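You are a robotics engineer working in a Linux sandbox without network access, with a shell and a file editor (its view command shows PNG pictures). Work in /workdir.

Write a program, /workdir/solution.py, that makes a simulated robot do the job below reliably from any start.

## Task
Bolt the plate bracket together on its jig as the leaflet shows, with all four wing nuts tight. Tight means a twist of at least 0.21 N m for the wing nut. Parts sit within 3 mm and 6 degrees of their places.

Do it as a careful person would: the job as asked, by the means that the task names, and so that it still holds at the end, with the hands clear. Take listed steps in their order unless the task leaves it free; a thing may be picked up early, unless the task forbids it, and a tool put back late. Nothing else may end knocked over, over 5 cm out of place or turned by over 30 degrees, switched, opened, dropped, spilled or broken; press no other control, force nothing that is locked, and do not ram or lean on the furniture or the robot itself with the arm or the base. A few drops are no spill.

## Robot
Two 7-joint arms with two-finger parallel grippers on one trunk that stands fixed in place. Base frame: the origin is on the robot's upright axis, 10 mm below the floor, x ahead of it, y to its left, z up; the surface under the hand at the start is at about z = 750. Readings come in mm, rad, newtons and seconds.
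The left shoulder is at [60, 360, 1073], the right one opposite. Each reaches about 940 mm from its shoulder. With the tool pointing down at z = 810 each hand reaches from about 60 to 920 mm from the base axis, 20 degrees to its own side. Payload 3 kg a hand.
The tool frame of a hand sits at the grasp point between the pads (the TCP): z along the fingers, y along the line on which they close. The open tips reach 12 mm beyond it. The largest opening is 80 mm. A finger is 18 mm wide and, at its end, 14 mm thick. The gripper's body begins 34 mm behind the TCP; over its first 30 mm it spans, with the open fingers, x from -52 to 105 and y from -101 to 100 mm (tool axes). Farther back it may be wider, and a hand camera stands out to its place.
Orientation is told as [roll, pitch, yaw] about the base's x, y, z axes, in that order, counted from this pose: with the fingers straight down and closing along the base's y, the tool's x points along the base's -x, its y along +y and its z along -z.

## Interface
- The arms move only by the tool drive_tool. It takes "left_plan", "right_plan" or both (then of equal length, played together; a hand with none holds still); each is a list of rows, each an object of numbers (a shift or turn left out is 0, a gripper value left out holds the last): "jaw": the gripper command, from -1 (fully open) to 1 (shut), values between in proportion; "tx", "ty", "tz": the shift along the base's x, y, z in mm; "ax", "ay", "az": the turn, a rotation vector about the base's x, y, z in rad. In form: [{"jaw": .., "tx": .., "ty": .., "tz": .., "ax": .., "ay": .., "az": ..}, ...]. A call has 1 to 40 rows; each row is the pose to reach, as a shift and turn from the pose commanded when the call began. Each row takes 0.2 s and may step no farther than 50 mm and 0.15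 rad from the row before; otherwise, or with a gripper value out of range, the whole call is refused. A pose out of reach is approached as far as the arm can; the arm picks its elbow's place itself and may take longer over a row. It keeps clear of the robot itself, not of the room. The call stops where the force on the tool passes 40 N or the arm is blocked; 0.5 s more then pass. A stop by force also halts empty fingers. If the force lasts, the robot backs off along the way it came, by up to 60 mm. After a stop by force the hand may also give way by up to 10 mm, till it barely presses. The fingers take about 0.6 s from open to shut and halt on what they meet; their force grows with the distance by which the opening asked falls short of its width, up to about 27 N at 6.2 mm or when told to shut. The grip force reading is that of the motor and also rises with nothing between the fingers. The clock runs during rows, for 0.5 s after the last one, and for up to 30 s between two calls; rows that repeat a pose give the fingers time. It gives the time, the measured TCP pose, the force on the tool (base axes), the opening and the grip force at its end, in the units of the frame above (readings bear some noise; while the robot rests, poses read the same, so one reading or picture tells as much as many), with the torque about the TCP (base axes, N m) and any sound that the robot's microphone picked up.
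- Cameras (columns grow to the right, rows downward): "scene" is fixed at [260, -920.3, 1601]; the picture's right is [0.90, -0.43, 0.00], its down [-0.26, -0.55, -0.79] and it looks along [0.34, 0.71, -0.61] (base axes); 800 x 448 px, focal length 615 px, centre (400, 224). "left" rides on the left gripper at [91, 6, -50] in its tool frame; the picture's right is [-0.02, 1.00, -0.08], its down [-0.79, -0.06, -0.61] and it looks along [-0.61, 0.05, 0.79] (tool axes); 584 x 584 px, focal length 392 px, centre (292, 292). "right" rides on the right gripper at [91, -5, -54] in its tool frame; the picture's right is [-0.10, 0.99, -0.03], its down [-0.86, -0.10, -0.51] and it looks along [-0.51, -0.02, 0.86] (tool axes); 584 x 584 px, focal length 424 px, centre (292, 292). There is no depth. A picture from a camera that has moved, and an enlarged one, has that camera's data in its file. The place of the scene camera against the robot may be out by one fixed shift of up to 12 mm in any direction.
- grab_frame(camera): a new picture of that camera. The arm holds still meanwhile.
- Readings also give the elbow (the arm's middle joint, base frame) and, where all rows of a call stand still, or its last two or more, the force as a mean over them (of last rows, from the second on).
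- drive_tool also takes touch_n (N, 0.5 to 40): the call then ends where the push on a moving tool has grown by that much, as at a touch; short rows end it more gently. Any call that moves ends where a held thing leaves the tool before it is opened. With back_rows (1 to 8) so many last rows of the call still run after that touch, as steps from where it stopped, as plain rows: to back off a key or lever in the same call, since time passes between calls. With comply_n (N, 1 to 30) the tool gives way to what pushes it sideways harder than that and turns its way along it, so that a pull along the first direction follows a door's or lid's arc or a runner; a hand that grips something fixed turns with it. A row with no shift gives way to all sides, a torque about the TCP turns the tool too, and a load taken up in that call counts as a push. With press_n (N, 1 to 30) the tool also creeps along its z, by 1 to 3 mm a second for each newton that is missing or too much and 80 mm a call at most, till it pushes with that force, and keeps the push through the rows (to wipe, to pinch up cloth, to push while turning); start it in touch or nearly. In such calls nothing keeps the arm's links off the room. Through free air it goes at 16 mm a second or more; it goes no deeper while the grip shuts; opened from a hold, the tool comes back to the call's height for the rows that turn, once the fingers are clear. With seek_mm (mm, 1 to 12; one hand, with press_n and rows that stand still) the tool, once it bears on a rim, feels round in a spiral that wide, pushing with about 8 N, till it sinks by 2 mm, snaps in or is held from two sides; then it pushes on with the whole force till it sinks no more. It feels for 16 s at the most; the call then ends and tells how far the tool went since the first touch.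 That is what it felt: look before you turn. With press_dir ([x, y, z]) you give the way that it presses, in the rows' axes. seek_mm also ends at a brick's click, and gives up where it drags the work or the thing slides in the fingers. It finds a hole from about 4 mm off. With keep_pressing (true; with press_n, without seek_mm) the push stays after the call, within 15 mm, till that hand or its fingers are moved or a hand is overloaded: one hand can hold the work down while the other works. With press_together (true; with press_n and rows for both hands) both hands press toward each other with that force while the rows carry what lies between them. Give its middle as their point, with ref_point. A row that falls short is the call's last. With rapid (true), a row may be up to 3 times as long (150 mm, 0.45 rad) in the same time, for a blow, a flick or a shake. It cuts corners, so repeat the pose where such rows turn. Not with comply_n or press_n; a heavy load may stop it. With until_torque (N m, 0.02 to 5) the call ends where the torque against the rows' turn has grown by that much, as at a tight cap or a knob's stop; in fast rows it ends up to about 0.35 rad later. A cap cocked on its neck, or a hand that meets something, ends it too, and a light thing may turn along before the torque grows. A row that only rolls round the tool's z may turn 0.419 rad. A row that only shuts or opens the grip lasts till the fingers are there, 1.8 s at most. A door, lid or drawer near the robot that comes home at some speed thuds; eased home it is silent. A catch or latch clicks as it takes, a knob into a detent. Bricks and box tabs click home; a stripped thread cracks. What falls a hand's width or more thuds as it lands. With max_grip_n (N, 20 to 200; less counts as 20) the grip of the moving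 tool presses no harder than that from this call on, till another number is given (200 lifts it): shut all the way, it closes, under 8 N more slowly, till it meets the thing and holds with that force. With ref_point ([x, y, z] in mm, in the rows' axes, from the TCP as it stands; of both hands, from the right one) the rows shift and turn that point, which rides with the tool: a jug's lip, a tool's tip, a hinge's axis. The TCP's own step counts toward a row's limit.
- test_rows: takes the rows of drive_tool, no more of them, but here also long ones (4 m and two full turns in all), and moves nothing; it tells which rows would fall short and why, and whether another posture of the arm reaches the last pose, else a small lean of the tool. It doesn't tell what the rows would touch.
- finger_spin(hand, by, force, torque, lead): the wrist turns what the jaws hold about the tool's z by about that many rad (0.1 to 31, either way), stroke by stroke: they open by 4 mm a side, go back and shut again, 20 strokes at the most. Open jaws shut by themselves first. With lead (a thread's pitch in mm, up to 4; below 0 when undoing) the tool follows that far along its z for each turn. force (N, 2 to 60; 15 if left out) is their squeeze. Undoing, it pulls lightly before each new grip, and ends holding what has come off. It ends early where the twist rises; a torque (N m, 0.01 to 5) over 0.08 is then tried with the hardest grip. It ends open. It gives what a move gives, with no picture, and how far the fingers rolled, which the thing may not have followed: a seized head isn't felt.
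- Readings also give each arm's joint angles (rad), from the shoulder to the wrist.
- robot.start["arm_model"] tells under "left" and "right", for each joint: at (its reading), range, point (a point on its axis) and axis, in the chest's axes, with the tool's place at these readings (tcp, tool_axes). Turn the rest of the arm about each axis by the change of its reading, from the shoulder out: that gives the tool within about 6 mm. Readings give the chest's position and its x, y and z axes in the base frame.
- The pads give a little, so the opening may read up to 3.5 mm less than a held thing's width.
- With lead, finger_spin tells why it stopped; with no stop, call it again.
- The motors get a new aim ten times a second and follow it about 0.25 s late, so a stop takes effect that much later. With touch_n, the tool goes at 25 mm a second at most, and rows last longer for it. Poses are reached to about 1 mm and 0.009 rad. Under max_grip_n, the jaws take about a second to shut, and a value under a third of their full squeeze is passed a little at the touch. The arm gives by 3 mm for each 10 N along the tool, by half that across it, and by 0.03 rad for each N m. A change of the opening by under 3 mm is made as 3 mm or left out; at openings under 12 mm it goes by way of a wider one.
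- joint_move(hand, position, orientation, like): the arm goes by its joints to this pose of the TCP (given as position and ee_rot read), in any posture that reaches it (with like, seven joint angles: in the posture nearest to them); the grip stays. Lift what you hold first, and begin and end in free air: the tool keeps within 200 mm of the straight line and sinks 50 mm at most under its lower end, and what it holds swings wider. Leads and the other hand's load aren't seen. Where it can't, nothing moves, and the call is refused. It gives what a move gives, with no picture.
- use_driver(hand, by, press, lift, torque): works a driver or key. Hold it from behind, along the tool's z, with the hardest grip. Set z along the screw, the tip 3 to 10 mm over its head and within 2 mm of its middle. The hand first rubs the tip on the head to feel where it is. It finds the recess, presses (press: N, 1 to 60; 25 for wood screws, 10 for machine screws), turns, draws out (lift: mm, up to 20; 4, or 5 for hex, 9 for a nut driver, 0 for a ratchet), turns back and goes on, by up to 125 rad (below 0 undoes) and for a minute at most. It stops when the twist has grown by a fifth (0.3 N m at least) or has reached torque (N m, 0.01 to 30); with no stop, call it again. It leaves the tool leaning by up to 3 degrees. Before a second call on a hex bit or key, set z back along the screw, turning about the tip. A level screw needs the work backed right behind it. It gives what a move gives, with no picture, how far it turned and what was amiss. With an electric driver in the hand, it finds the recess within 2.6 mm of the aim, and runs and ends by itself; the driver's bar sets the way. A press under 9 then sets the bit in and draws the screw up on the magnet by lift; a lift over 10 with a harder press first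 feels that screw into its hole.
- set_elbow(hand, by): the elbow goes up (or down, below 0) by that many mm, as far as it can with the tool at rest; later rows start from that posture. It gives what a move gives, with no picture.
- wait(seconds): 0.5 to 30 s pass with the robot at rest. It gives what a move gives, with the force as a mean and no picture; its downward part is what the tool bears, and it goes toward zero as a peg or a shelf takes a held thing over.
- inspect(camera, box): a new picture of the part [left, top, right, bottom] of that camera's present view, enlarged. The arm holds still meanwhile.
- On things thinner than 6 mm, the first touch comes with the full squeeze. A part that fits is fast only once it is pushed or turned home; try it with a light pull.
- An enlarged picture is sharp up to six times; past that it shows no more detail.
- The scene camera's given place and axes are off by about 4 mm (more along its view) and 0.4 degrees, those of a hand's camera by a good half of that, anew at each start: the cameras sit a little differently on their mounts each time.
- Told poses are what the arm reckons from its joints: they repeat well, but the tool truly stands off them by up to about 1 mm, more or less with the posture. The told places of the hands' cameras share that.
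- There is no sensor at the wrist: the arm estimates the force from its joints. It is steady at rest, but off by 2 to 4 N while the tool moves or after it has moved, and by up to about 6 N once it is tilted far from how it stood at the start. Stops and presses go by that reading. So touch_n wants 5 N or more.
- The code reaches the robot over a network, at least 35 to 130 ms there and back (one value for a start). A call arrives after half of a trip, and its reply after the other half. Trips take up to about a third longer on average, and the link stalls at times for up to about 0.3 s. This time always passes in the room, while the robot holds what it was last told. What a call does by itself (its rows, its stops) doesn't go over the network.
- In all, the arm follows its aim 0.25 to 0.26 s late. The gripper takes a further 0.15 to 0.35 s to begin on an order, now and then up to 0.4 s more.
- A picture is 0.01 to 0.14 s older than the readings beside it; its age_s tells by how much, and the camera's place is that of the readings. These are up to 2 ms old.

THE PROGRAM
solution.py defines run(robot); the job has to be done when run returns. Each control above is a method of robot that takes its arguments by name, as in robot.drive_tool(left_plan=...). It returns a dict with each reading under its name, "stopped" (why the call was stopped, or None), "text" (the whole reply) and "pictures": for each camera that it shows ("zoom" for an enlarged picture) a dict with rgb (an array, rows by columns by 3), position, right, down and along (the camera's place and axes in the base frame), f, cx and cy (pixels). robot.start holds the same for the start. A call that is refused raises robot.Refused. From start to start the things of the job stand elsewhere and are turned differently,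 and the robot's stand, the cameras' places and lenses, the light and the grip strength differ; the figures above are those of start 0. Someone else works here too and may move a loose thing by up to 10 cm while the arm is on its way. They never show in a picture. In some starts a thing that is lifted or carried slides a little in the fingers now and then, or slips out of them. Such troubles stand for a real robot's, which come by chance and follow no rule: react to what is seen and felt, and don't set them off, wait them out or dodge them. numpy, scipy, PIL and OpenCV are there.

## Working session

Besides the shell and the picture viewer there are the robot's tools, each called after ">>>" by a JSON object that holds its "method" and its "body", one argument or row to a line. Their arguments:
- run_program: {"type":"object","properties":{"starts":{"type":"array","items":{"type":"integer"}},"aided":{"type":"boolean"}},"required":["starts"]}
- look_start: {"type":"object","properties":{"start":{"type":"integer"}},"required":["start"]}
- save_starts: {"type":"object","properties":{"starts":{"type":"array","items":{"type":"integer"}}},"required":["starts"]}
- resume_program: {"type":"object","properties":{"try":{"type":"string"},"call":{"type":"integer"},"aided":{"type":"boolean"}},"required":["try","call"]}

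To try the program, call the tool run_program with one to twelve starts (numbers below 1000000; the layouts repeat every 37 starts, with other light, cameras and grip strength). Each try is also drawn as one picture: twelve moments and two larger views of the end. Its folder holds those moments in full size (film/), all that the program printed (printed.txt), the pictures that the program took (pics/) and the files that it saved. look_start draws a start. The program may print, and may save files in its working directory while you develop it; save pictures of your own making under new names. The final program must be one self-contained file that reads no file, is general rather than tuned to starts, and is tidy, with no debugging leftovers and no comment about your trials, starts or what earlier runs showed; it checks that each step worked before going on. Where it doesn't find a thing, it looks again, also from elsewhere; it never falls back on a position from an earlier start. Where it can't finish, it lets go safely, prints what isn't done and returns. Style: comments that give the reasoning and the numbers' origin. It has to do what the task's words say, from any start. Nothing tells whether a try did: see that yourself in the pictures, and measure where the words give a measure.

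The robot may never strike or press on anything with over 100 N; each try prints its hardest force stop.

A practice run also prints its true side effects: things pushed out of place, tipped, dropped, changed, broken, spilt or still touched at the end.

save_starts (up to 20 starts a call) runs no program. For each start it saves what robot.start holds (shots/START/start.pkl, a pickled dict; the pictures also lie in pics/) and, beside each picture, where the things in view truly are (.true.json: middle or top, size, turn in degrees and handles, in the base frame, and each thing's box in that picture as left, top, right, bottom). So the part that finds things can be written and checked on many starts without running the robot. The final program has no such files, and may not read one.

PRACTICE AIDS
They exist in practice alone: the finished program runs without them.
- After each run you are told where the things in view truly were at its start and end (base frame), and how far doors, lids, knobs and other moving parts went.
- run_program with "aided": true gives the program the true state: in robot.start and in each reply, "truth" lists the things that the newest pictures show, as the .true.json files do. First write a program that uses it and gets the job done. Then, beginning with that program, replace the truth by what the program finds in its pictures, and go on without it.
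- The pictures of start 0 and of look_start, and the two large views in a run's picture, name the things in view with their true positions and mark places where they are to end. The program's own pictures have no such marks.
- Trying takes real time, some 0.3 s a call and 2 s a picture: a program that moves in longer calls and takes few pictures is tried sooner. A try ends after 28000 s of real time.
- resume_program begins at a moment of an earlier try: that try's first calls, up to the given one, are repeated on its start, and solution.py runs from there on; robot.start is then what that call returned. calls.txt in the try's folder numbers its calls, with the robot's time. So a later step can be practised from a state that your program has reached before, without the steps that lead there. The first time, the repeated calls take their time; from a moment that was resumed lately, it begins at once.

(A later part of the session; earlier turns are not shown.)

```bash
cd /workdir && cat src/f_bench.py
```

```text
# ---------------------------------------------------------------------------
# What lies where on the bench.
# ---------------------------------------------------------------------------

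FRINGE = np.ones((11, 11), np.uint8)  # a known thing's edges may lie 5 px outside its outline
SHEET_FACE = grid(100, 4) * (0.25, 1, 1)  # points all over a sheet's underside


def drawn_in(points):
    """A part's points, moved 2 mm toward its middle as seen from above: it may touch what stands beside it."""
    return points - 2 * unit((points - points.mean(0)) * (1, 1, 0))


class Relief:
    """The height of the topmost thing over each square mm of the table."""

    SIZE = (1400, 2000)
    CORNER = np.array([0, -900])

    def __init__(self, table, things):
        self.heights = np.full(self.SIZE, table, np.float32)
        self.widened = {0: self.heights}
        for shape, pose in things:
            for solid, (normals, offsets) in zip(shape.solids, shape.planes):
                outline = apply(pose, np.vstack(solid))[:, :2] - self.CORNER
                low = np.floor(outline.min(0)).astype(int)
                mask = np.zeros(np.ceil(outline.max(0)).astype(int) - low + 1, np.uint8)
                cv2.fillConvexPoly(mask, cv2.convexHull(np.round(outline - low)[:, ::-1].astype(np.int32)), 1)
                cells = np.argwhere(mask) + low
                normals = normals @ pose[:3, :3].T
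                upper = normals[:, 2] > 0.2
                normals, offsets = normals[upper], offsets[upper] + normals[upper] @ pose[:3, 3]
                tops = ((offsets - (cells + self.CORNER) @ normals[:, :2].T) / normals[:, 2]).min(1)
                cells = tuple(np.clip(cells, 0, np.array(self.SIZE) - 1).T)
                self.heights[cells] = np.maximum(self.heights[cells], tops)

    def under(self, points, margin=0):
        """The greatest height within the margin (mm) of each point."""
        if margin not in self.widened:
            disc = cv2.getStructuringElement(cv2.MORPH_ELLIPSE, (2 * margin + 1,) * 2)
            self.widened[margin] = cv2.dilate(self.heights, disc)
        cells = (np.asarray(points)[..., :2] - self.CORNER + 0.5).astype(int)
        return self.widened[margin].take(cells @ (self.SIZE[1], 1), mode="clip")

    def clearance(self, points, margin):
        return np.min(points[:, 2] - self.under(points, margin))

    def drop(self, points, eye):
        """One view leaves a thing's distance open: the shift along the line of sight that brings it
        to bear on what lies under its middle."""
        shifts = np.outer(np.arange(-70, 70, 0.5), unit(points.mean(0) - eye))
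        moved = np.vstack([np.r_[points[:, :2].mean(0), points[:, 2].min()], points]) + shifts[:, None]
        sunk = moved[..., 2] < self.under(moved)
        free = np.flatnonzero(~sunk[:sunk[:, 0].argmax()].any(1))
        return shifts[free[-1]] if len(free) else np.zeros(3)

    def landed(self, shape, pose, eye):
        return shift(self.drop(drawn_in(apply(pose, shape.points[::5])), eye)) @ pose

    def laid(self, sheet_pose):
        """How a sheet comes to lie there: in the plane above all things that puts its middle lowest."""
        level = placed(turn(0, 0, heading(sheet_pose[:3, 1]) - np.pi / 2), sheet_pose[:3, 3])
        heights = self.under(apply(level, SHEET_FACE))
        rise_x, rise_y, level[2, 3] = linprog(UP, -(SHEET_FACE + UP), -heights, bounds=(None, None)).x
        return level @ aligning(UP, (-rise_x, -rise_y, 1))


class Bench:
    def __init__(self, board, leaflet_pose):
        self.level, self.leaflet = board[2, 3], leaflet_pose
        self.loose, self.fitted = [], []
        self.last_loss, self.searched = apply(board, (-60, -400, 0)), False  # a search starts among the pegs
        self.fruitless = False  # the last search left a part unfound, so the next follows fainter clues
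        self.lay_board(board)

    def lay_board(self, board):
        self.board = board
        self.fixtures = [(JIG, board), (LEAFLET, self.leaflet)] + [
            (shape, board @ pose) for shape, poses in ((PEG, PEGS), (WOOD_RING, WOOD_RINGS), (REST, RESTS))
            for pose in poses]
        self.bare = self.relief([])
        self.overhead = Relief(self.level + BRACKET_TOP, [(LEAFLET, self.leaflet)])

    def parts(self, without=None):
        return [part for part in self.loose + self.fitted if part is not without]

    def things(self, parts):
        return self.fixtures + [(part.shape, part.pose) for part in parts]

    def relief(self, parts):
        return Relief(self.level + TABLE, [(BOARD, self.board)] + self.things(parts))

    def ground(self, without=None):
        """The relief of all that a part may lie on."""
        return self.relief([part for part in self.parts(without) if part.kind in SHEETS])

    def missing(self, kinds):
        return [kind for kind in kinds if sum(part.kind is kind for part in self.parts()) < kind.count]

    def topmost(self, part):
        """The part itself or, if it is a sheet that others have fallen onto, the highest of those."""
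        back = inverse(part.pose)
        above = [other for other in self.loose if other is not part and part.kind in SHEETS and part.shape.hides(
            apply(back @ other.pose, other.shape.points), apply(back, part.middle - 1e4 * UP)).sum() > 5]
        return max(above, key=lambda other: (other.kind not in SHEETS, other.middle[2]), default=part)

    def beside(self, part, reach):
        """The loose parts within so many mm of a part, the nearest first."""
        gaps = {other: part.shape.distance(apply(inverse(part.pose) @ other.pose, other.shape.points)).min()
                for other in self.loose if other is not part}
        return [other for other in sorted(gaps, key=gaps.get) if gaps[other] < reach]

    def skyline(self, part):
        """What a part is carried over. A small one goes low, so that it can't bounce far if it slips:
        over all that is known, and everywhere over a loose part's height, as someone may move one."""
        if part.kind in SHEETS:
            return self.overhead
        tallest = BOLT if len(self.fitted) < BOLT.count else NUT
        return Relief(self.level + tallest.height + 3, [(BRACKET, self.board)] + self.things(self.parts(part)))

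    def on_table(self, points, margin=10):
        """Which points lie over the table, at least the margin (mm) in from its front edge."""
        x, y, _ = apply(inverse(self.board), points).T
        return (x > TABLE_EDGE + margin) & (np.abs(y) < TABLE_END)

    def on_jig(self, part):
        x, y, _ = apply(inverse(self.board) @ part.pose, part.shape.points).T
        return np.any((np.abs(x) < 40) & (np.abs(y) < 115))

    def holds(self, part):
        """Whether a part is on the table, and not one of those drawn on the leaflet.
        A bolt's heavy head can keep it there with its middle a little past the edge."""
        x, y, _ = apply(inverse(self.leaflet), part.middle)
        return self.on_table(part.middle, -8) and (x < 0 or abs(y) > LEAFLET.corners[:, 1].max())

    def settle(self, part, pose):
        """Note a part's measured pose: either end up if both are alike, and on what
        bears it. Gives False if that pose lies sunk in the ground or in a fitted sheet, and so can't be."""
        if part.kind not in (BOLT, NUT) and pose[2, 2] < 0:
            pose = pose @ about(part.shape.middle, turn(np.pi, 0, 0))
        gap = self.ground(part).clearance(apply(pose, part.shape.corners), 0)
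        part.pose = shift(0, 0, -gap) @ pose if abs(gap) < 2 else pose
        points = drawn_in(apply(pose, SHEET_FACE if part.kind in SHEETS else part.shape.corners))
        return np.mean(points[:, 2] < self.bare.under(points) - 2.5) < 0.15 and all(
            np.linalg.norm(other.middle - apply(pose, part.shape.middle)) > 2.4  # on one another they are 4 mm apart
            for other in self.fitted if other.kind in SHEETS)

    def add(self, part):
        """Note a newly seen part, unless a known one fills its place."""
        if not part.among(self.parts()):
            self.settle(part, part.pose)
            self.loose.append(part)

    def strike(self, part):
        """Forget a part that isn't where it was."""
        (self.fitted if part in self.fitted else self.loose).remove(part)
        self.last_loss, self.searched = part.middle, False

    def unexplained(self, view):
        """The view without the edges of the known things."""
        known, label, lines = np.zeros((3, *view.rgb.shape[:2]), np.uint8)
        directions = np.round(view.edge_pixels[1] * 12 / np.pi).astype(int) % 12
        for shape, pose in [(BOARD, self.board)] + self.things(self.parts()) + view.screens:
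            bears = shape in (BOARD, JIG, REST, PLATE.shape, LINER.shape)
            view.fill(known, shape.solids[bears:], pose)
            if bears:  # a part may lie on these and across their edges: only the edges that run their way are left out
                lines |= np.take_along_axis(view.traced(shape, pose, 3.5), directions[None], 0)[0]
        view.fill(label, [[LABEL]], self.board)
        if label.any():  # its print is black
            known |= label & (view.rgb.max(2) < 0.4 * np.percentile(view.rgb.max(2)[label > 0], 80))
        return view.masked(lines | cv2.dilate(known, FRINGE))

    def clue(self, view, examined):
        """The most marked new place where the view has edges of no known thing that run
        in more than one direction (shadows of long things run in one), or None."""
        edges = self.unexplained(view).strong_edges
        edges[edges] = self.on_table(view.on_level(np.argwhere(edges)[:, ::-1], self.level + TABLE))
        scale = 1 / view.pixel_size(view.on_level(np.array(edges.shape) / 2, self.level))
        angle = view.edge_pixels[1]
        total, cosine, sine = (cv2.GaussianBlur((edges * weight).astype(np.float32), (0, 0), 7 * scale) * scale
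                               for weight in (1, np.cos(2 * angle), np.sin(2 * angle)))
        crossing = total - np.hypot(cosine, sine)  # mm of edge for each square mm; a part has 0.06 or more
        crossing[crossing < 0.7 * cv2.dilate(crossing, np.ones((int(24 * scale),) * 2, np.uint8))] = 0
        for place in examined:
            cv2.circle(crossing, view.project(place).clip(-9999, 9999).astype(int).tolist(), int(17 * scale), 0, -1)
        place = view.on_level(cv2.minMaxLoc(crossing)[3], self.level + 8)
        if crossing.max() < (0.012 if self.fruitless else 0.025):
            return None
        return place + self.ground().drop(place[None] - 8 * UP, view.eye - 8 * UP)

    def identify(self, view, place, kinds):
        """The small part that best explains the edges at a place, if any does."""
        ground, relief, pixel = self.ground(), self.relief(self.parts()), view.project(place)
        level, screened = np.median(ground.under(place + grid(15, 5))), np.zeros(view.rgb.shape[:2], np.uint8)
        for screen, screen_pose in view.screens:
            view.fill(screened, screen.solids, screen_pose)
        view = view.masked(cv2.dilate(screened, FRINGE))

        def match(kind, attitudes, span):
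            shape, doubt = kind.shape, (3, 3, 1, span, span, 0.2)
            spots = view.on_level(pixel, level + np.array([apply(pose, shape.middle)[2:] for pose in attitudes]))
            guesses = [shift(x, y, level) @ pose for (x, y, _), pose in zip(spots, attitudes)]
            pose, support = search([view], shape, guesses, grid(max(15, shape.radius), 1), doubt)
            if support > FAINT:
                pose, support = tumble([view], shape, ground.landed(shape, pose, view.eye), doubt, (span,))
            part = Part(kind, ground.landed(shape, pose, view.eye), support, view.eye)
            propped = kind.rests_level(pose, 20) or np.ptp(relief.under(part.middle + ring(shape.radius, 0))) > 1
            possible = propped and self.holds(part) and not part.among(self.fitted)
            return [part] if support > SEEN and possible and view.allows(shape, pose) else []

        found = [part for kind in kinds for attitudes in (kind.standing, kind.lying) if attitudes
                 for part in match(kind, attitudes, 0.12)]
        if not any(part.certain for part in found) and np.ptp(relief.under(place + grid(24, 3))) > 1:
            found += [part for kind in self.missing(kinds) or kinds for part in match(kind, kind.leaning, 0.25)]
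        # A washer's edges are a part of a spacer's: weigh by their length. A nut seldom balances on its wings.
        return max(found, default=None, key=lambda part: (part.support - 0.4 - 0.08 * (tilt(part.pose) > 150 * DEG))
                   * len(part.shape.edges(part.pose, view.eye)[0]))

    def identify_sheet(self, view, place):
        """The best fit of a missing plate or liner within 200 mm of a place, if there is any."""
        view, doubt, found = self.unexplained(view), (5, 5, 2, 0.03, 0.03, 0.1), []
        # On its rests, on the board, fallen across other things, or leaning on them with one long edge down.
        for level, slant in ((REST_TOP, 0), (0, 0), (30, 0), (50, 0), (16, 35), (24, 60), (28, 80)):
            guesses = [shift(*place[:2], self.level + level) @ turn(0, 0, yaw * DEG) @ turn(0, slant * DEG, 0)
                       for yaw in range(0, 360 if slant else 180, 3)]
            pose, support = search([view], LINER.shape, guesses, grid(200, 4), doubt, 2.5)
            if support < SURE:
                pose, support = tumble([view], LINER.shape, pose, (5, 5, 8, 0.2, 0.2, 0.1), (0.4, 0.1))
            slots = fit([view], SLOTS, pose @ shift(0, 0, 1), (1, 1, 1, 0.01, 0.01, 0.01))
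            kind, pose = (PLATE, slots[0]) if slots[1] > HINTED else (LINER, pose)
            part = Part(kind, *fit([view], kind.shape, pose, doubt, 3), view.eye)
            if part.support > SEEN and self.missing([kind]) and self.holds(part) and not part.among(self.parts()):
                found.append(part)
                if part.certain:
                    break
        return max(found, key=lambda part: part.support, default=None)
```

```bash
cd /workdir && cat src/i_job.py
```

```text
# ---------------------------------------------------------------------------
# Handling the parts.
# ---------------------------------------------------------------------------

TOUCH = 8.0  # N; the force estimate drifts by up to 4 N in a move
SAG = 3.5  # a touch may come so early: stretched out, an arm hangs about 2 mm lower than it reckons
STRADDLE = 14.0  # an opening just wider than a nut's hub
BACKLASH = 26 * DEG  # fingers that straddle the wings turn so far before their edges meet them
TWIST = 0.45  # N m; the task asks for 0.21, and the estimate is off by up to 0.2
# How far aside and above its seat (mm) a fitted part may be seen, and how far it may lean (degrees).
LEEWAY = {BOLT: (3.5, 2, 5), PLATE: (2.5, 2.5, 2), LINER: (2.5, 2.5, 2),
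          SPACER: (3.5, 3, 5), WASHER: (3.5, 3, 5), NUT: (6, 7, 12)}


def seated(kind, pose, seat):
    """Whether a part is on its seat. A nut may be anywhere on its bolt's end, and is given the benefit
    of the doubt: beside the bolt it would be 9.5 mm off, and taken up again it would lift the bracket."""
    off = inverse(seat) @ pose
    aside, above, lean = LEEWAY[kind]
    return (np.linalg.norm(off[:2, 3]) < aside and -2 < off[2, 3] < above and abs(off[2, 2]) > np.cos(lean * DEG)
            and (kind not in SHEETS or abs(off[1, 0]) < 2 * DEG))


class Fitter(Lookout):
    def lower(self, arm, pose, guarded=14.0):
        """Go down to a pose, feeling for a touch on the last part. Gives by how much it fell short."""
        above = shift(0, 0, guarded) @ pose
        if arm.aim[2, 3] > above[2, 3] + 1 and (stopped := arm.drive([above], stride=25, rest=1)):
            raise Setback(f"the {arm.side} arm was stopped on its way down: {stopped}")
        # The force estimate may jump by itself; only a real touch comes again at the same height.
        height = np.inf
        while arm.pose[2, 3] < height - 1 and arm.pose[2, 3] > pose[2, 3] + 0.7:
            height = arm.pose[2, 3]
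            if not arm.drive([pose], stride=3.5, rest=1, touch_n=TOUCH) or self.lost(arm):
                break
        return arm.pose[2, 3] - pose[2, 3]

    def rise(self, arm):
        """Straight up, slowly while the fingers are beside other things."""
        top = self.aloft(arm, arm.aim)
        steps = [shift(0, 0, lift) @ arm.aim for lift in (3, 9, 20) if arm.aim[2, 3] + lift < top[2, 3]]
        if stopped := arm.drive(steps + [top], stride=25, rest=1):
            raise Setback(f"the {arm.side} arm was stopped on its way up: {stopped}")
        if np.abs(arm.error(top) / AIM_STEP).max() > 1.7:  # a search for a hole leaves the commanded pose elsewhere
            arm.aim = arm.pose

    @staticmethod
    def lost(arm):
        return arm.load and arm.width < arm.grip.width - 4.5  # the pads give by up to 3.5 mm

    def check_place(self, arm, part):
        """Someone may have moved the part while the arm was on its way."""
        view = self.close_up(arm, apply(part.pose, part.shape.corners), 10)
        pose, support = fit([view], part.shape, part.pose, (1, 1, 1, 0.02, 0.02, 0.02), 1.5)
        moved = np.linalg.norm(apply(pose, part.shape.middle) - part.middle)
        if support < HINTED or moved > 2 + part.shape.radius / 60:
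            raise Setback(f"the {part.kind.name} isn't as it was seen")

    def pick(self, part, grip):
        arm, name = grip.arm, part.kind.name
        part.failed_grips.append(grip.tool)  # so that a second try is made another way
        self.travel(arm, grip.tool, grip.opening)
        self.check_place(arm, part)
        if self.lower(arm, grip.tool) > SAG:
            raise Setback(f"the fingers met something on their way to the {name}")
        arm.set_opening(0)
        hold = inverse(arm.pose) @ part.pose
        hold[1, 3] = (inverse(grip.tool) @ part.pose)[1, 3]  # the fingers have centred it
        least, most = grip.width - 4, grip.width + 1.5
        if part.kind is NUT and grip.width < 20:  # taken by one wing, it may swivel till the pads span about 10 mm
            least = 6
        if part.kind in SHEETS and grip.width < 20:  # taken by its faces, it slants between the pads till it is lifted
            most = 18
            hold = about((0, 0, 5), aligning(hold[:3, 2], (0, np.sign(hold[1, 2]), 0))) @ hold
        # No part weighs 6 N: what pulls harder than that is fast on the board.
        if (not least < arm.width < most
                or arm.drive([shift(0, 0, 6) @ arm.aim], stride=3, rest=1) or arm.force[2] < -6):
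            arm.set_opening(grip.opening)
            raise Setback(f"the fingers didn't take the {name} as planned")
        arm.load, arm.grip, arm.hold = part, grip._replace(width=min(grip.width, arm.width + 2)), hold
        arm.skyline = self.bench.skyline(part)
        self.rise(arm)

    def nudge(self, part, arm, tool, way, press):
        """Push or drag a part with the shut fingers. Where it ends up is looked for afresh."""
        self.travel(arm, tool, 0)
        if self.lower(arm, tool) > SAG:
            raise Setback(f"the fingers met something on their way to the {part.kind.name}")
        feel = {"press_n": press, "press_dir": [0, 0, -1]} if press else {"touch_n": TOUCH}
        arm.drive([tool] * 3 + [shift(way) @ tool], stride=4, **feel)
        arm.aim = arm.pose
        part.pose = shift((arm.pose - tool)[:3, 3]) @ part.pose
        self.bench.strike(part)
        arm.drive([shift(2 * UP - 3 * unit(way) * (not press)) @ arm.aim], rest=1)
        self.rise(arm)

    def check_hold(self, arm, also=()):
        """See how the part sits in the fingers. Gives the picture and how far (mm) it has slid."""
        part = arm.load
        if self.lost(arm):
            raise Setback(f"the {part.kind.name} has slipped")
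        view = arm.look(np.vstack([apply(arm.pose @ arm.hold, part.shape.corners), *also]), 7)
        # In the tool's frame: the pads leave a part free to slide along them and to swing between them.
        inner = view.seen_from(arm.pose)
        hold, support = fit([inner], part.shape, arm.hold, (0.4, 0.4, 0.5, 0.02, 0.03, 0.1), 1.2)
        if support < 0.65:
            guesses = [about((0, 0, 6), turn(0, angle, 0)) @ arm.hold for angle in np.linspace(-0.4, 0.4, 17)]
            other = search([inner], part.shape, guesses, grid(8, 0.7, (0, 2)), (2, 0.4, 2, 0.05, 0.1, 0.2), 0.7, 8)
            if other[1] > support + 0.08:
                hold, support = other
        if support < HINTED:
            raise Setback(f"the {part.kind.name} isn't seen in the fingers")
        slid = np.linalg.norm((hold - arm.hold)[:3, 3]) + 20 * np.linalg.norm((hold - arm.hold)[:3, 2])
        arm.hold = hold
        return view, slid

    def let_go(self, arm):
        arm.load.pose = arm.pose @ arm.hold
        arm.set_opening(max(16, arm.grip.width + 2 * PLAY))
        arm.load = None
        self.rise(arm)

    def set_down(self, planner, arm, use):
        """Set the held part down at a free place, and see how it comes to rest."""
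        part, guarded = arm.load, 14
        if part.kind in SHEETS:  # taken by one end it may hang down, and must be lifted higher
            with contextlib.suppress(Setback):
                self.check_hold(arm)
        for step in range(2):  # plan again once it is known how the part sits in the fingers
            tool = planner.release(arm.grip, arm.hold, use)[1]
            if tool is None and use == STAND:
                return self.set_down(planner, arm, SHIFT)
            tool = arm.grip.tool if tool is None else tool
            if step == 0 or np.abs(arm.error(self.aloft(arm, tool)) / AIM_STEP).max() > 5:
                self.travel(arm, tool)
            if step == 0:
                try:
                    self.check_hold(arm)
                except Setback:  # however it hangs there, the touch tells when it is down
                    guarded = 45
        self.lower(arm, tool, guarded)
        self.let_go(arm)
        part.staged, part.failed_grips = True, []
        if part.kind not in SHEETS:
            seen = self.bench.identify(arm.look(part.middle, 40), part.middle, [part.kind])
            if not seen:
                self.bench.strike(part)
                raise Setback(f"the {part.kind.name} isn't where it was let go")
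            self.bench.settle(part, seen.pose)
            part.eye = seen.eye

    def seat_for(self, arm, seat):
        """A seat's pose as this arm reckons it: on a socket, or on the line through all four."""
        y, z = seat[1:3, 3]
        if y in arm.stations:
            return arm.stations[y] @ shift(0, 0, z)
        stations = max((other.stations for other in (arm, *self.arms)), key=len)
        slope, middle = np.polyfit(list(stations), [pose[:3, 3] for pose in stations.values()], 1)
        return shift(middle) @ turn(0, 0, heading(slope) - np.pi / 2) @ seat

    def line_up(self, planner, arm):
        """Bring the part 2.5 mm over the socket or the bolts. Gives how far it then has to go down."""
        kind = arm.load.kind
        tool = planner.release(arm.grip, arm.hold, FIT)[1]
        if tool is None:
            raise Setback(f"the {kind.name} can't be fitted as it is held")
        seat = self.seat_for(arm, planner.seat)
        planned = inverse(self.bench.board @ planner.seat) @ tool @ arm.hold
        entry = (SOCKET_TOP if kind is BOLT else SOCKET_FLOOR + BOLT_LENGTH) - planner.seat[2, 3] - planned[2, 3]
        self.travel(arm, tool)
        if kind is BOLT and (stopped := arm.drive([shift(0, 0, entry + 14) @ tool], stride=25, rest=2)):
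            raise Setback(f"the {arm.side} arm was stopped over the socket: {stopped}")
        if kind in SHEETS:
            self.check_hold(arm)
        else:
            # In one picture of both, the camera's errors cancel.
            shape = {BOLT: SOCKET, NUT: BOLT_IN_WASHER}.get(kind, BOLT_TIP)
            guess = seat @ shift(0, 0, (0 if kind is BOLT else SOCKET_FLOOR) - planner.seat[2, 3])
            view, slid = self.check_hold(arm, [apply(guess, shape.corners)])
            if slid > 2.5:  # one picture can't tell well how far it slid along the line of sight
                raise Setback(f"the {kind.name} has slid in the fingers")
            view.screens.append((kind.shape, arm.pose @ arm.hold))
            pose, support = search([view], shape, [guess], grid(2, 0.4), (0.7, 0.7, 0.3, 1e-3, 1e-3, 1e-3), 0.5)
            if support < FAINT:
                self.bench.last_loss, self.bench.searched = guess[:3, 3], False
                raise Setback(f"something covers the {kind.name}'s seat")
            seat = shift(pose[:3, 3] - guess[:3, 3]) @ seat
        tool = within_reach(arm, seat @ planned @ inverse(arm.hold))[1]
        tool[:3, 3] += (seat @ planned)[:3, 3] - (tool @ arm.hold)[:3, 3]
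        if not np.isfinite(arm.strain(tool) + crowding(planner.relief, tool, tool[None, :3, 3])):
            raise Setback(f"the {kind.name} can't be fitted as it is held")
        if stopped := arm.settle_at(shift(0, 0, entry + 2.5) @ tool):
            raise Setback(f"the {arm.side} arm was stopped over the jig: {stopped}")
        return entry + 2.5

    def insert(self, arm, way):
        """Lower the lined-up part by that many mm, feeling for the hole if it bears on a rim."""
        kind, goal = arm.load.kind, shift(0, 0, -way) @ arm.aim
        # A bolt's head on the socket's rim yields only a few newtons before it is at depth: aim lower.
        deeper = shift(0, 0, -1.5 if kind is BOLT else 0)
        for seek in (False, True):
            if not seek or arm.drive([arm.aim], rest=2, press_n=6, seek_mm=2.5):
                self.lower(arm, deeper @ placed(arm.aim, np.r_[arm.aim[:2, 3], goal[2, 3]]), way + 10)
            # What is 4 mm down its bolts slides the rest of the way by itself.
            if self.lost(arm) or arm.pose[2, 3] - goal[2, 3] < max(1.5, way - 6.5):
                if seek and kind is BOLT:  # the search goes on a little after the head is in, and cocks the bolt
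                    arm.aim = arm.pose
                    arm.drive([goal], stride=2, rest=1)
                return self.let_go(arm)
        raise Setback(f"the {kind.name} didn't go down onto its seat")

    def start_nut(self, arm, seat):
        """Press the lined-up nut onto its bolt and turn it as far as the wrist goes, then spin
        it down to a turn or two short of its seat. A nut that clamps the light bracket before
        the others are on would let the hand tip it off their bolts."""
        nut = arm.load
        arm.drive([shift(0, 0, -4) @ arm.aim], stride=1, rest=1)  # 0.7 mm of lead-in; the rest gives 2.5 N
        angle = np.ptp(arm.roll_range) - 1.4
        arm.spin(angle, PITCH * angle / (2 * np.pi), 0.3)
        self.let_go(arm)
        nut.pose = placed(nut.pose, apply(seat, (0, 0, 4.9)))
        for _ in range(7):
            if self.stroke(arm, nut, seat, 0.4):
                break

    def stroke(self, arm, nut, seat, step):
        """Turn a nut on by half a turn, in rows of that many rad. Open fingers push against
        its wings: pinched by their tips, it would slip at 0.2 N m. Gives whether it is tight."""
        def over_wings(roll):
            middle = np.r_[seat[:2, 3], max(nut.pose[2, 3], seat[2, 3]) + NUT.height + 3]
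            tool = within_reach(arm, arm.posed(middle + FINGERTIP * UP, roll=roll))[1]
            tool = placed(tool, middle) @ shift(0, 0, -FINGERTIP)
            return tool @ turn(0, 0, wrap(heading(tool[:3, 0]) - heading(nut.pose[:3, 0]), np.pi))

        tool = over_wings(arm.wound_back + 0.2 - np.pi / 2)
        if np.linalg.norm((tool - arm.aim)[:2, 3]) > 3:
            self.travel(arm, tool, STRADDLE)
        arm.spin(arm.roll - arm.attitude(tool)[1], opening=STRADDLE)
        view = arm.look(apply(nut.pose, NUT.shape.corners), 10)
        guesses = [placed(yaw @ half, nut.pose[:3, 3]) for yaw in YAWS[:12] for half in (np.eye(4), turn(0, 0, 0.13))]
        pose, support = search([view], NUT.shape, guesses, grid(3, 0.6), (1, 1, 0.5, 0.02, 0.02, 0.1), 0.6)
        if support < HINTED:
            raise Setback("the wing nut isn't seen on its bolt")
        nut.pose = placed(turn(0, 0, heading(pose[:3, 0])), nut.pose[:3, 3])
        tool = over_wings(min(arm.attitude(tool)[1], arm.roll_range[1] - 0.35 - np.pi / 2))
        if stopped := arm.settle_at(shift(0, 0, -9.5) @ tool, [tool, shift(0, 0, -4) @ tool]):  # 2 mm short of the hub
            raise Setback(f"the {arm.side} arm was stopped beside a wing nut: {stopped}")
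        before = arm.roll
        tight = self.wrench(arm, max(before - np.pi - BACKLASH, arm.roll_range[0] + 0.4), step)
        turned = max(0, before - arm.roll - BACKLASH)
        nut.pose = shift(0, 0, -PITCH * turned / (2 * np.pi)) @ nut.pose @ turn(0, 0, -turned)
        eased = arm.aim @ turn(0, 0, -0.27)
        if arm.drive([eased, shift(0, 0, 10) @ eased], STRADDLE + 6, stride=5):  # the call ends as the wings come free
            arm.drive([shift(0, 0, 10) @ eased], STRADDLE + 6, stride=5)
        return tight

    @staticmethod
    def wrench(arm, end, step):
        """Roll on to an end, or till the nut bears the twist with the arm at rest. The twist grows
        by only 0.004 N m a degree, and it dips as the jaws give and close again: so go on in steps."""
        arm.idle_torques.append(arm.torque[2])
        arm.spin(arm.roll - end, 0, step, until_torque=TWIST)
        while not (tight := arm.torque[2] - np.mean(arm.idle_torques) > TWIST) and arm.roll > end + 0.05:
            before = arm.roll
            if (stopped := arm.spin(0.1)) and arm.roll > before - 0.01:
                raise Setback(f"the {arm.side} arm was stopped turning a wing nut: {stopped}")
        return tight

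    def fit(self, planner, arm):
        """Fit the held part. If one picture doesn't show it on its seat, it stays among the loose ones."""
        part, seat = arm.load, self.seat_for(arm, planner.seat)
        way = self.line_up(planner, arm)
        part.staged = True
        if part.kind is NUT:
            return self.start_nut(arm, seat)
        self.insert(arm, way)
        part.pose = seat @ turn(0, 0, heading((inverse(seat) @ part.pose)[:3, 0]))
        view = self.close_up(arm, apply(part.pose, part.shape.corners), 10)
        # A bolt that has rolled in the fingers is left turned, with its head on the socket's rim.
        on_rim = [part.pose @ shift(0, 0, 3) @ yaw for yaw in YAWS[1:4] if part.kind is BOLT]
        pose, support = max((fit([view], part.shape, guess, (0.5, 0.5, 3, 0.05, 0.05, 0.05), 3)
                             for guess in [part.pose] + on_rim), key=lambda result: result[1])
        if support > SEEN and seated(part.kind, pose, seat):
            self.note_fitted(part, planner.seat)

    def note_fitted(self, part, seat):
        part.seat = seat
        self.bench.loose.remove(part)
        self.bench.fitted.append(part)
```

```bash
cd /workdir && cat src/j_run.py
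```

```text
# ---------------------------------------------------------------------------
# The job.
# ---------------------------------------------------------------------------

def steps():
    """The leaflet's steps: each part's kind and its seat in the board's frame."""
    for y in STATIONS:
        yield BOLT, shift(0, y, SOCKET_FLOOR)
    z = SOCKET_TOP
    for kind in (PLATE, LINER, SPACER, PLATE, WASHER, NUT):
        for y in (0,) if kind in SHEETS else STATIONS:
            yield kind, shift(0, y, z)
        z += kind.height


class Job(Fitter):
    def __init__(self, robot):
        super().__init__(robot)
        self.troubles = (Setback, robot.Refused)
        self.tight = []
        self.touched = []  # parts that may have been pushed
        self.knocked = False  # the stack may have been, since it was last seen level
        self.nudges = 0  # since the last good grip; each goes farther than the one before
        self.vain_searches = 0  # likewise; six have seen each place from all sides

    def open_steps(self):
        return [(kind, seat) for kind, seat in steps()
                if not any(np.array_equal(part.seat, seat) for part in self.bench.fitted)]

    def arm_at(self, seat):
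        """The nearest arm that has measured a seat."""
        arms = [arm for arm in self.arms if seat[1, 3] in arm.stations or len(arm.stations) == len(STATIONS)]
        return min(arms, key=lambda arm: np.linalg.norm(apply(self.bench.board, seat[:3, 3]) - arm.shoulder))

    def plan(self, part, arms, others=None):
        """A planner for a part and its best move: a part that isn't wanted now is only shifted."""
        kind, seat = self.open_steps()[0]
        planner = Planner(self.bench, self.arms, part, seat, others)
        return planner, planner.move(arms, (FIT, STAND, SHIFT) if part.kind is kind else (SHIFT,))

    def candidates(self, kind):
        """Groups of parts that may be moved next, the most urgent first: what has fallen
        onto the jig, the parts of the wanted kind, and what keeps the fingers from those."""
        loose = self.bench.loose
        wanted = [part for part in loose if part.kind is kind]
        yield [part for part in loose if self.bench.on_jig(part) and part.kind in SHEETS]
        yield [part for part in loose if self.bench.on_jig(part)]
        yield [part for part in wanted if part.staged]
        yield wanted
        for part in wanted:
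            if self.plan(part, self.arms, self.bench.fitted)[1].grip:
                yield from ([other] for other in self.bench.beside(part, 50))

    def choose(self, kind, seat):
        """The part to look at closely and move next, and the arm for that."""
        for parts in self.candidates(kind):
            parts = [self.bench.topmost(part) for part in parts]
            for part in parts:
                if part.kind is kind and np.linalg.norm((part.pose - self.bench.board @ seat)[:3, 3]) < 8:
                    return part, self.arm_at(seat)
            moves = [move for move in (self.plan(part, self.arms)[1] for part in parts) if move.grip]
            if moves:  # of equally easy ones, that nearest to the jig
                jig = self.bench.board[:2, 3]
                move = min(moves, key=lambda move: move.cost + np.linalg.norm(move.part.middle[:2] - jig) / 1000)
                return move.part, move.grip.arm
            for part in parts:
                if not part.stuck:  # a closer look may still show a way to move it
                    return part, self.nearest_arm(part.middle)
        for part in [part for part in self.bench.loose if part.kind is kind]:
            self.bench.strike(part)  # so that it is looked for afresh
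        self.vain_searches += 1
        raise (Setback if self.vain_searches < 6 else Impasse)(f"no {kind.name} was found that can be taken")

    def look_for(self, kind):
        """Search for all missing parts. One of the wanted kind may also have fallen into
        place, where a survey takes its edges for those of the parts under it."""
        bench, near = self.bench, self.bench.last_loss
        self.survey(SHEETS, near)
        self.survey(SMALL_PARTS, near)
        for other, seat in self.open_steps():
            if other is kind and bench.missing([kind]):
                bench.loose.append(Part(kind, bench.board @ seat, 0))
                with contextlib.suppress(Setback):
                    self.locate(self.arm_at(seat), bench.loose[-1])
        bench.last_loss, bench.searched, bench.fruitless = near, True, bool(bench.missing(SMALL_PARTS))

    def advance(self):
        """Make one move toward the first open step: find a part, measure it, and fit it or set it down."""
        bench, (kind, seat) = self.bench, self.open_steps()[0]
        while self.touched:
            if (part := self.touched.pop()) in bench.loose:
                with contextlib.suppress(Setback):
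                    self.locate(self.nearest_arm(part.middle), part)
        if not (bench.searched and any(part.kind is kind for part in bench.loose)):
            self.look_for(kind)
        part, arm = self.choose(kind, seat)
        self.locate(arm, part)
        for other, seat in self.open_steps():  # it may have fallen into place
            if part.kind is other is kind and seated(kind, part.pose, self.seat_for(arm, seat)):
                return self.note_fitted(part, seat)
        return self.handle(part, arm)

    def handle(self, part, arm):
        planner, move = self.plan(part, [arm])
        if move.grip is None:
            planner, move = self.plan(part, self.arms)
        self.touched = self.bench.beside(part, 5) + [part]
        if (move.grip is None or len(part.failed_grips) > 2) and (nudge := planner.nudge(25 * self.nudges)):
            self.nudges, self.knocked = self.nudges + 1, True
            self.nudge(part, *nudge)
            return self.check_jig(nudge.arm)
        if move.grip is None:
            part.stuck = True
            raise Setback(f"the {part.kind.name} can't be moved as it lies")
        if move.use == FIT and self.knocked:
            self.right_stack()
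            self.knocked = False
        self.knocked |= self.bench.on_jig(part)
        self.pick(part, move.grip)
        self.touched.remove(part)
        self.nudges = self.vain_searches = 0
        if move.use == FIT:
            return self.fit(planner, move.grip.arm)
        return self.set_down(planner, move.grip.arm, move.use)

    def empty_hands(self):
        """After a setback: lift the hand clear and set down what it holds."""
        for arm in list(self.out):
            if not (part := arm.load):
                self.rise(arm)
                continue
            pose, seat = arm.pose @ arm.hold, self.open_steps()[0][1]
            *aside, above = (pose - self.bench.board @ seat)[:3, 3]
            over_seat = np.linalg.norm(aside) < 3
            if part.kind is NUT and over_seat and above < 12:  # caught in the thread, it would lift the bracket
                self.let_go(arm)
            self.rise(arm)
            if arm.load and arm.width > 1:
                self.set_down(Planner(self.bench, self.arms, part, seat), arm, SHIFT)
            elif over_seat:  # it may have fallen into place
                part.pose, arm.load = self.bench.board @ seat, None
            else:
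                part.pose, arm.load = pose, None
                self.bench.strike(part)

    def see_stack(self, arm, top):
        """The pose of the stack's topmost sheet, however far it is tipped, and its support."""
        spacers = [tuple(apply(inverse(top.seat) @ part.seat, part.shape.solids[0]))
                   for part in self.bench.fitted if part.kind is SPACER]
        shape, views = Shape(top.shape.solids + spacers, top.shape.rims, top.shape.spacing), []
        for _ in range(2):
            self.go_to_see(arm, apply(top.pose, top.shape.solids[0][1]), 200, [view.eye for view in views], top)
            views.append(self.close_up(arm, apply(top.pose, shape.corners), 20))
        guesses = [top.pose @ turn(0, angle * DEG, 0) for angle in range(-40, 41, 2)]
        return search(views, shape, guesses, grid(8, 1, (0, 1, 2)), (3, 3, 3, 0.1, 0.1, 0.03))

    def right_stack(self):
        """Till the top plate stiffens it, a knock can leave the stack tipped over in the shallow
        sockets. The shut fingers then bring its raised edge down again."""
        sheets = [part for part in self.bench.fitted if part.kind in SHEETS]
        if not 0 < len(sheets) < 3:
            return
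        top, arm = sheets[-1], self.arm_at(sheets[-1].seat)
        pose, support = self.see_stack(arm, top)
        if support < HINTED or abs(pose[2, 0]) < np.sin(12 * DEG):
            return
        edge = np.sign(pose[2, 0]) * top.shape.corners[:, 0].max(), 0, top.kind.height
        raised, level = (apply(each, edge) + FINGERTIP * UP for each in (pose, top.pose))
        tools = [within_reach(arm, placed(self.bench.board @ yaw @ DOWN, raised)) for yaw in YAWS[::12]]
        tool = min(tools, key=lambda entry: entry[0])[1]
        self.travel(arm, tool, 0)
        if self.lower(arm, tool) < SAG:
            # A little past level, since the bolts lag by their play in the holes.
            arm.drive([placed(tool, level - 1.5 * UP)], stride=2, rest=3, touch_n=TOUCH)
        raise Setback("the stack had tipped over")

    def check_stack(self):
        """See that what can be knocked off the jig is still in place: the bolts till a plate
        is on them, and the nuts. What has come off counts as lost."""
        fitted = self.bench.fitted
        self.knocked = True
        for part in [part for part in fitted if part.kind is NUT or len(fitted) <= BOLT.count]:
            arm = self.arm_at(part.seat)
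            # A plate that has fallen into place hides the bolts' heads.
            shape, yaw = (NUT.shape, 1.2) if part.kind is NUT else (BOLT_SHANK, 0.01)
            pose = self.measure(arm, shape, part.pose, (3, 3, 2, 0.05, 0.05, yaw), part)
            if pose is not None and seated(part.kind, pose, self.seat_for(arm, part.seat)):
                part.pose = pose
            else:
                self.bench.strike(part)

    def slack_nuts(self):
        return [part for part in self.bench.fitted if part.kind is NUT and part not in self.tight]

    def tighten(self):
        """Tighten the next nut, from the middle outward. From its bolt's tip that takes six turns."""
        nut = min(self.slack_nuts(), key=lambda part: abs(part.seat[1, 3]))
        arm = self.arm_at(nut.seat)
        for _ in range(16):
            if self.stroke(arm, nut, self.seat_for(arm, nut.seat), 0.3):
                self.tight.append(nut)
                return
        raise Setback("a wing nut doesn't come tight")

    def work_left(self):
        return len(self.open_steps()) + NUT.count - sum(nut in self.bench.fitted for nut in self.tight)

    def persist(self, action, tries, done=lambda: True):
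        """Repeat an action till it is done, recovering from its setbacks."""
        troubled = near_jig = False
        for _ in range(tries):
            try:
                if troubled:
                    self.empty_hands()
                    if all(arm.jig_seen is not None for arm in self.arms):
                        self.check_jig(self.nearest_arm(self.bench.board[:3, 3]))
                if near_jig:
                    self.check_stack()
                troubled = near_jig = False
                action()
                if done():
                    return
            except self.troubles as trouble:
                print(f"Trying again: {trouble}.")
                troubled = True
                places = [inverse(self.bench.board) @ arm.pose for arm in self.out]
                near_jig |= any(BRACKET.distance(place[None, :3, 3])[0] < 100 for place in places)
        raise Impasse("too many tries have failed")

    def work(self):
        self.persist(self.find_bench, 3)
        for _ in range(3):
            while left := self.work_left():
                self.persist(lambda: self.advance() if self.open_steps() else self.tighten(), 20,
                             lambda: self.work_left() < left)
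            self.persist(self.check_stack, 3)
            if not self.work_left():
                return
        raise Impasse("the wing nuts don't stay on")

    def withdraw(self):
        self.empty_hands()
        for arm in list(self.out):
            self.park(arm)


def run(robot):
    job = Job(robot)
    try:
        job.work()
        print("The bracket is bolted together, with all four wing nuts tight.")
    except Impasse as impasse:
        unfitted = collections.Counter(kind.name for kind, _ in job.open_steps())
        print(f"Not finished: {impasse}. Parts still to fit: {dict(unfitted)}. Wing nuts tight: {len(job.tight)} of 4.")
    for _ in range(3):
        with contextlib.suppress(*job.troubles):
            job.withdraw()
            break
```

```bash
cd /workdir && cat build.sh; cat src/zdebug.py 2>/dev/null || cat zdebug.py; echo ------; cat extra.py; cat ed.py; cat sb; for s in 518 595; do echo == $s; cut -c1-170 runs/070_start$s/printed.txt; done
```

```text
#!/bin/bash
# build.sh [final | TRY CALL] ; extra.py is appended to development builds
cd /workdir
if [ "$1" = final ]; then cat src/[a-y]_*.py > solution.py; else
cat src/[a-y]_*.py zdebug.py extra.py > solution.py
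if [ -n "$1" ]; then python3 - $1 $2 >> solution.py <<'P'
import sys,pickle,zlib,base64
s=pickle.load(open(f'/workdir/runs/{sys.argv[1]}/states.pkl','rb'))[0][int(sys.argv[2])];s['call']=int(sys.argv[2])
print('D.state=%r'%base64.b64encode(zlib.compress(pickle.dumps(s))))
P
fi; fi
python3 -c "import solution" && wc -l solution.py


# ---- development aids (not part of the final program) ----
import pickle, time, traceback, builtins, base64, zlib
np.set_printoptions(suppress=True, linewidth=220, precision=2)
class D: job=None; depth=0; n=0; calls=0; t0=time.time(); sim=0; log=None; last=None; views=[]; stop=None; drop={}; seed=0; loaded=None; fuse=0; state=None
def log(*a):
    if D.log is None: D.log=open('log.txt','w')
    builtins.print('%4d %6.1f'%(D.calls,D.sim),'  '*D.depth,*a,file=D.log,flush=True)
def print(*a):
    log('!!',*a)
    if not str(a[0]).startswith('Trying'): builtins.print('[%d]'%D.calls,*a)
def bd(p):
    q=inverse(D.job.bench.board)@p
    return '%s t%.1f y%.1f'%(q[:3,3],tilt(q)/DEG,heading(q[:,0])/DEG)
def tl(arm,p):
    l,r=arm.attitude(p);return '%s %s lean%.0f roll%.0f'%(arm.side[0].upper(),apply(inverse(D.job.bench.board),p[:3,3]),np.linalg.norm(l)/DEG,r/DEG)
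def dbg(v,items,name=''):
    im=v.rgb.copy()
    for sh,pose in items:
        P,s,o=v.edge_offsets(sh,pose,0.3)
        for p,k in zip(v.project(P),o):
            cv2.circle(im,(int((p[0]-.5)*16),int((p[1]-.5)*16)),28,(0,255,0) if abs(k)<max(.22,.9*v.pixel_size(pose[:3,3])) else (255,0,0),-1,cv2.LINE_AA,4)
    cv2.putText(im,f'{v.call} {name}',(5,28),0,1,(255,0,255),2);cv2.imwrite(f'd{v.call:04d}.jpg',im[...,::-1])
class Spy:
    def __init__(s,r): D.rng=np.random.default_rng(int(abs(r.start['left_position'][0]*1000+sum(p['f'] for p in r.start['pictures'].values())*77))+D.seed);s.r=r;s.start=r.start;s.Refused=r.Refused
    def __getattr__(s,n):
        def f(**k):
            key='left_plan' if 'left_plan' in k else 'right_plan';arm=D.job and D.job.arms[key=='right_plan'];r=None
            if n=='drive_tool' and arm.load and set(k)=={key} and arm.width>1 and 'jaw' not in k[key][0]:
                if D.loaded is not arm.grip: D.loaded=arm.grip;D.fuse=D.rng.integers(3,32) if D.rng.random()<D.drop.get(arm.load.kind.name,0) else 9999
                if D.fuse<len(k[key]) and 'start_nut' not in [e.name for e in traceback.extract_stack()]:
                    rows=k[key][:D.fuse+3];rows[max(0,D.fuse-2)]['jaw']=1-max(arm.width+12,20)/40;D.calls+=2;D.fuse=9999
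                    s.r.drive_tool(**{key:rows});r=s.r.drive_tool(**{key:[{'jaw':1},{'jaw':1}]});r['stopped']='INJECTED'
                D.fuse-=len(k[key])
            if r is None: D.calls+=1;r=getattr(s.r,n)(**k)
            D.sim=r.get('time_s',D.sim)
            opts={a:b for a,b in k.items() if not a.endswith('_plan')}
            if n not in ('inspect','grab_frame') and (set(opts)-{'touch_n'} or r['stopped'] or 'sound' in r['text']):
                side=k.get('hand') or ('left' if 'left_plan' in k else 'right')
                log('.',n,opts,'F',r.get(side+'_wrist_force'),'T',r.get(side+'_torque'),'w',r.get(side+'_width'),'at',apply(inverse(D.job.bench.board),r.get(side+'_position',[0,0,0])),[l[:110] for l in r['text'].split('\n') if not l.startswith(('left_','right_','chest','time_s')) and 'joints allow' not in l] or '')
            return r
        return f
def spy(cls,name,after=None,before=None):
    f=getattr(cls,name)
    def g(*a,**k):
        if before: log(name,before(*a,**k))
        D.depth+=1;t=time.process_time()
        try: r=f(*a,**k)
        finally: D.depth-=1
        if after:
            s=after(r,*a,**k)
            if s is not None: log(name,'->',s,'(%.1fs)'%(time.process_time()-t))
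        return r
    setattr(cls,name,g)
_fit=fit
def fit(views,shape,guess,doubt,reach=2.0):
    r=_fit(views,shape,guess,doubt,reach)
    for v in views:
        if hasattr(v,'fits') and (len(views)>1 or r[1]>v.fits.get(id(shape),(0,0,-1))[2]): v.fits[id(shape)]=(shape,v.base@inverse(v.pose)@r[0],r[1])
    return r
def flush(keep=0):
    while len(D.views)>keep:
        v=D.views.pop(0);F=sorted(v.fits.values(),key=lambda e:-e[2]);v.screens=v.screens[:2]
        dbg(v,[e[:2] for k,e in enumerate(F) if k==0 or e[2]>.5],' '.join('%.2f'%e[2] for e in F))
        POSES[v.call]=(v.focal,v.centre,v.pose,[p for s,p in v.screens],[e[1] for e in F])
POSES={}
def _look(v,*a):
    v.call=D.calls;v.fits={};v.base=v.pose;D.views.append(v);flush(5)
def sup(): return [round(float(e[2]),2) for e in D.views[-1].fits.values()]
def mv(m): return 'none' if m.grip is None else '%s %s at %s cost %.2f grip %.2f %s'%(m.use,m.part.kind.name,bd(m.part.pose),m.cost,m.grip.cost,tl(m.grip.arm,m.grip.tool))
def _hold(s,arm,*a): D.hold=arm.hold;return 'w %.1f'%arm.width
spy(Arm,'look',_look)
spy(Arm,'settle_at',lambda r,a,p,*v:'%s %s'%(a.error(p)[:3],a.error(p)[3:]/DEG))
spy(Bench,'identify',lambda r,b,v,p,k:'%s %s %s'%(apply(inverse(b.board),p),r and r.kind.name+' '+bd(r.pose),sup()))
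spy(Bench,'identify_sheet',lambda r,*a:r and '%s %s %.2f'%(r.kind.name,bd(r.pose),r.support))
spy(Planner,'move',lambda r,*a:mv(r))
spy(Planner,'nudge',lambda r,*a:'none' if r is None else '%s %s way %s'%(tl(r.arm,r.tool),r.press,r.way@D.job.bench.board[:3,:3]))
spy(Lookout,'see_jig',lambda r,s,arm:'%s %s %s'%(arm.side,bd(r),sup()))
spy(Lookout,'measure',lambda r,s,arm,*a,**k:'%s %s %s'%(arm.side,None if r is None else bd(r),sup()))
spy(Lookout,'calibrate',lambda r,s,arm,*a:'%s %s %s'%(r,arm.correction[:3,3],rotvec(arm.correction)*1000))
spy(Lookout,'survey',lambda r,s,*a:[k.name for k in s.bench.missing(SHEETS+SMALL_PARTS)],lambda *a:'')
spy(Fitter,'pick',lambda r,s,p,g:'w %.1f hold %s'%(g.arm.width,g.arm.hold[:3,3]),lambda s,p,g:'')
spy(Fitter,'check_hold',lambda r,s,arm,*a:'%s %s %s'%(apply(arm.hold,arm.load.shape.middle)-apply(D.hold,arm.load.shape.middle),rotvec(arm.hold@inverse(D.hold))/DEG,sup()),_hold)
spy(Fitter,'lower',lambda r,s,arm,p,*a:'%.2f %s'%(r,tl(arm,p)))
spy(Fitter,'line_up',lambda r,s,pl,arm:'part at %s %s'%(bd(arm.pose@arm.hold),sup()))
spy(Fitter,'fit',lambda r,*a:'%s %s'%([bd(e[1]) for e in D.views[-1].fits.values()],sup()))
spy(Fitter,'stroke',lambda r,s,arm,nut,*a:'%s seen %s %s now %s'%(r,[bd(e[1]) for e in D.views[-1].fits.values()],sup(),bd(nut.pose)))
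spy(Fitter,'note_fitted',lambda r,s,p,seat:'%s %d real %.0f'%(p.kind.name,len(s.bench.fitted),time.time()-D.t0))
_drive=Arm.drive
def drive(arm,poses,*a,**k):
    s=arm.aim;r=_drive(arm,poses,*a,**k);e=arm.error(poses[-1]);B=inverse(D.job.bench.board)
    if not hasattr(D,'trace'): D.trace=open('trace.txt','w')
    builtins.print(D.calls,'%.1f'%D.sim,arm.side[0],'at',apply(B,arm.pose[:3,3]).round(1),'r%.0f'%(arm.attitude(arm.pose)[1]/DEG),'step',(poses[-1]-s)[:3,3].round(1),'err',e[:3].round(1),(e[3:]/DEG).round(1),'F',arm.force,arm.torque[2],'w',arm.width,'q',arm.joints.round(1),'STOP' if r else '',file=D.trace,flush=True)
    return r
Arm.drive=drive
KINDS={k.name:k for k in SHEETS+SMALL_PARTS}
def snapshot(j):
    b=j.bench;P=lambda L:[(p.kind.name,p.pose,p.support,(p.staged,p.seat)) for p in L]
    return dict(board=b.board,leaflet=b.fixtures[1][1],loose=P(b.loose),fitted=P(b.fitted),arms=[(a.correction,a.stations,a.aim,a.mount,a in j.out) for a in j.arms])
def restore(j,s):
    j.knocked=True
    j.bench=Bench(s['board'],s['leaflet'])
    for key in ('loose','fitted'):
        for n,pose,su,st in s[key]:
            p=Part(KINDS[n],pose,su);p.staged,p.seat=st if isinstance(st,tuple) else (st,list(_steps())[len(j.bench.fitted)][1] if key=='fitted' else None);getattr(j.bench,key).append(p)
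    j.out=set();j.bench.searched=True
    for a,e in zip(j.arms,s['arms']):
        a.correction,a.stations,a.aim,a.mount,o=e
        a.easy_posture=np.array([0.2,-0.1,0.1,2.2,0,1,0.3])
        if o: j.out.add(a)
STATES={}
def _choose(j,kind=NUT,seat=np.eye(4)):
    STATES[D.calls]=snapshot(j)
    if D.stop and D.stop(j,kind,seat): raise SystemExit
    return '%s %s'%(kind.name,seat[1:3,3])
spy(Job,'choose',None,_choose)
spy(Job,'tighten',None,_choose)
spy(Job,'check_stack',None,lambda *a:'')
spy(Job,'__init__',lambda r,j,*a:setattr(D,'job',j))
_run=run;_steps=steps
def run(robot):
    global steps
    if D.state:
        s=pickle.loads(zlib.decompress(base64.b64decode(D.state)));D.calls=s['call']
        def fb(j):
            restore(j,s)
            for arm in sorted(j.arms,key=lambda a:a not in j.out):
                j.go_to_see(arm, apply(j.bench.board, JIG.corners[4:8]), 290, angles=(24,));arm.overview=arm.aim;arm.jig_seen=j.see_jig(arm)
        Fitter.find_bench=fb
    try: _run(Spy(robot))
    except SystemExit: pass
    except Exception: print(traceback.format_exc()[-330:])
    flush();pickle.dump((STATES,POSES),open('states.pkl','wb'))
    import resource;print('fitted',len(D.job.bench.fitted),'real %.0f'%(time.time()-D.t0),'MB',resource.getrusage(0).ru_maxrss//1024)
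------
D.stop=lambda j,k,s: D.sim>3500
def rep(f,*pairs):
    f='/workdir/'+(f if '.' in f else 'src/'+f+'.py');s=open(f).read()
    for a,b in zip(pairs[::2],pairs[1::2]):
        assert s.count(a)==1,(s.count(a),a)
        s=s.replace(a,b)
    open(f,'w').write(s)
def cut(f,a,b,new):
    """replace from a up to (not including) b"""
    f='/workdir/'+(f if '.' in f else 'src/'+f+'.py');s=open(f).read()
    assert s.count(a)==1,(s.count(a),a)
    i=s.index(a);j=s.index(b,i+1) if b else len(s)
    open(f,'w').write(s[:i]+new+s[j:])
#!/bin/bash
# sb RUN : setbacks of all starts
for d in /workdir/runs/$1_start*; do echo -n "== ${d##*start}: "; grep -E '!!|note_fitted' $d/log.txt | sed -E 's/ +/ /g; s/Trying again: //; s/ real.*//; s/^ ?([0-9]+) [0-9.]+ /\1 /; s/^[0-9]+ note_fitted -> [a-z ]+([0-9]+)/#\1/; s/!! the (left|right) arm was stopped.*INJECTED./INJ/; s/!! .*held thing left.*/SLIP/; s/!! //; s/the fingers //; s/ is where one was seen.//; s/The bracket is.*/DONE/' | cut -c1-60 | awk '/^#/{n=$0;next}{printf "%s%s; ",n?n" ":"",$0;n=""}'; echo; done
== 518
Trying again: the bolt has slid in the fingers.
Trying again: the bolt has slid in the fingers.
Trying again: the spacer didn't go down onto its seat.
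Trying again: the washer has slid in the fingers.
Trying again: the washer didn't go down onto its seat.
Trying again: the washer didn't go down onto its seat.
Trying again: the wing nut isn't seen on its bolt.
Trying again: no wing nut is where one was seen.
The bracket is bolted together, with all four wing nuts tight.
== 595
Trying again: the bolt has slid in the fingers.
Trying again: the wing nut can't be moved as it lies.
Trying again: the wing nut can't be moved as it lies.
Trying again: no wing nut was found that can be taken.
The bracket is bolted together, with all four wing nuts tight.
```

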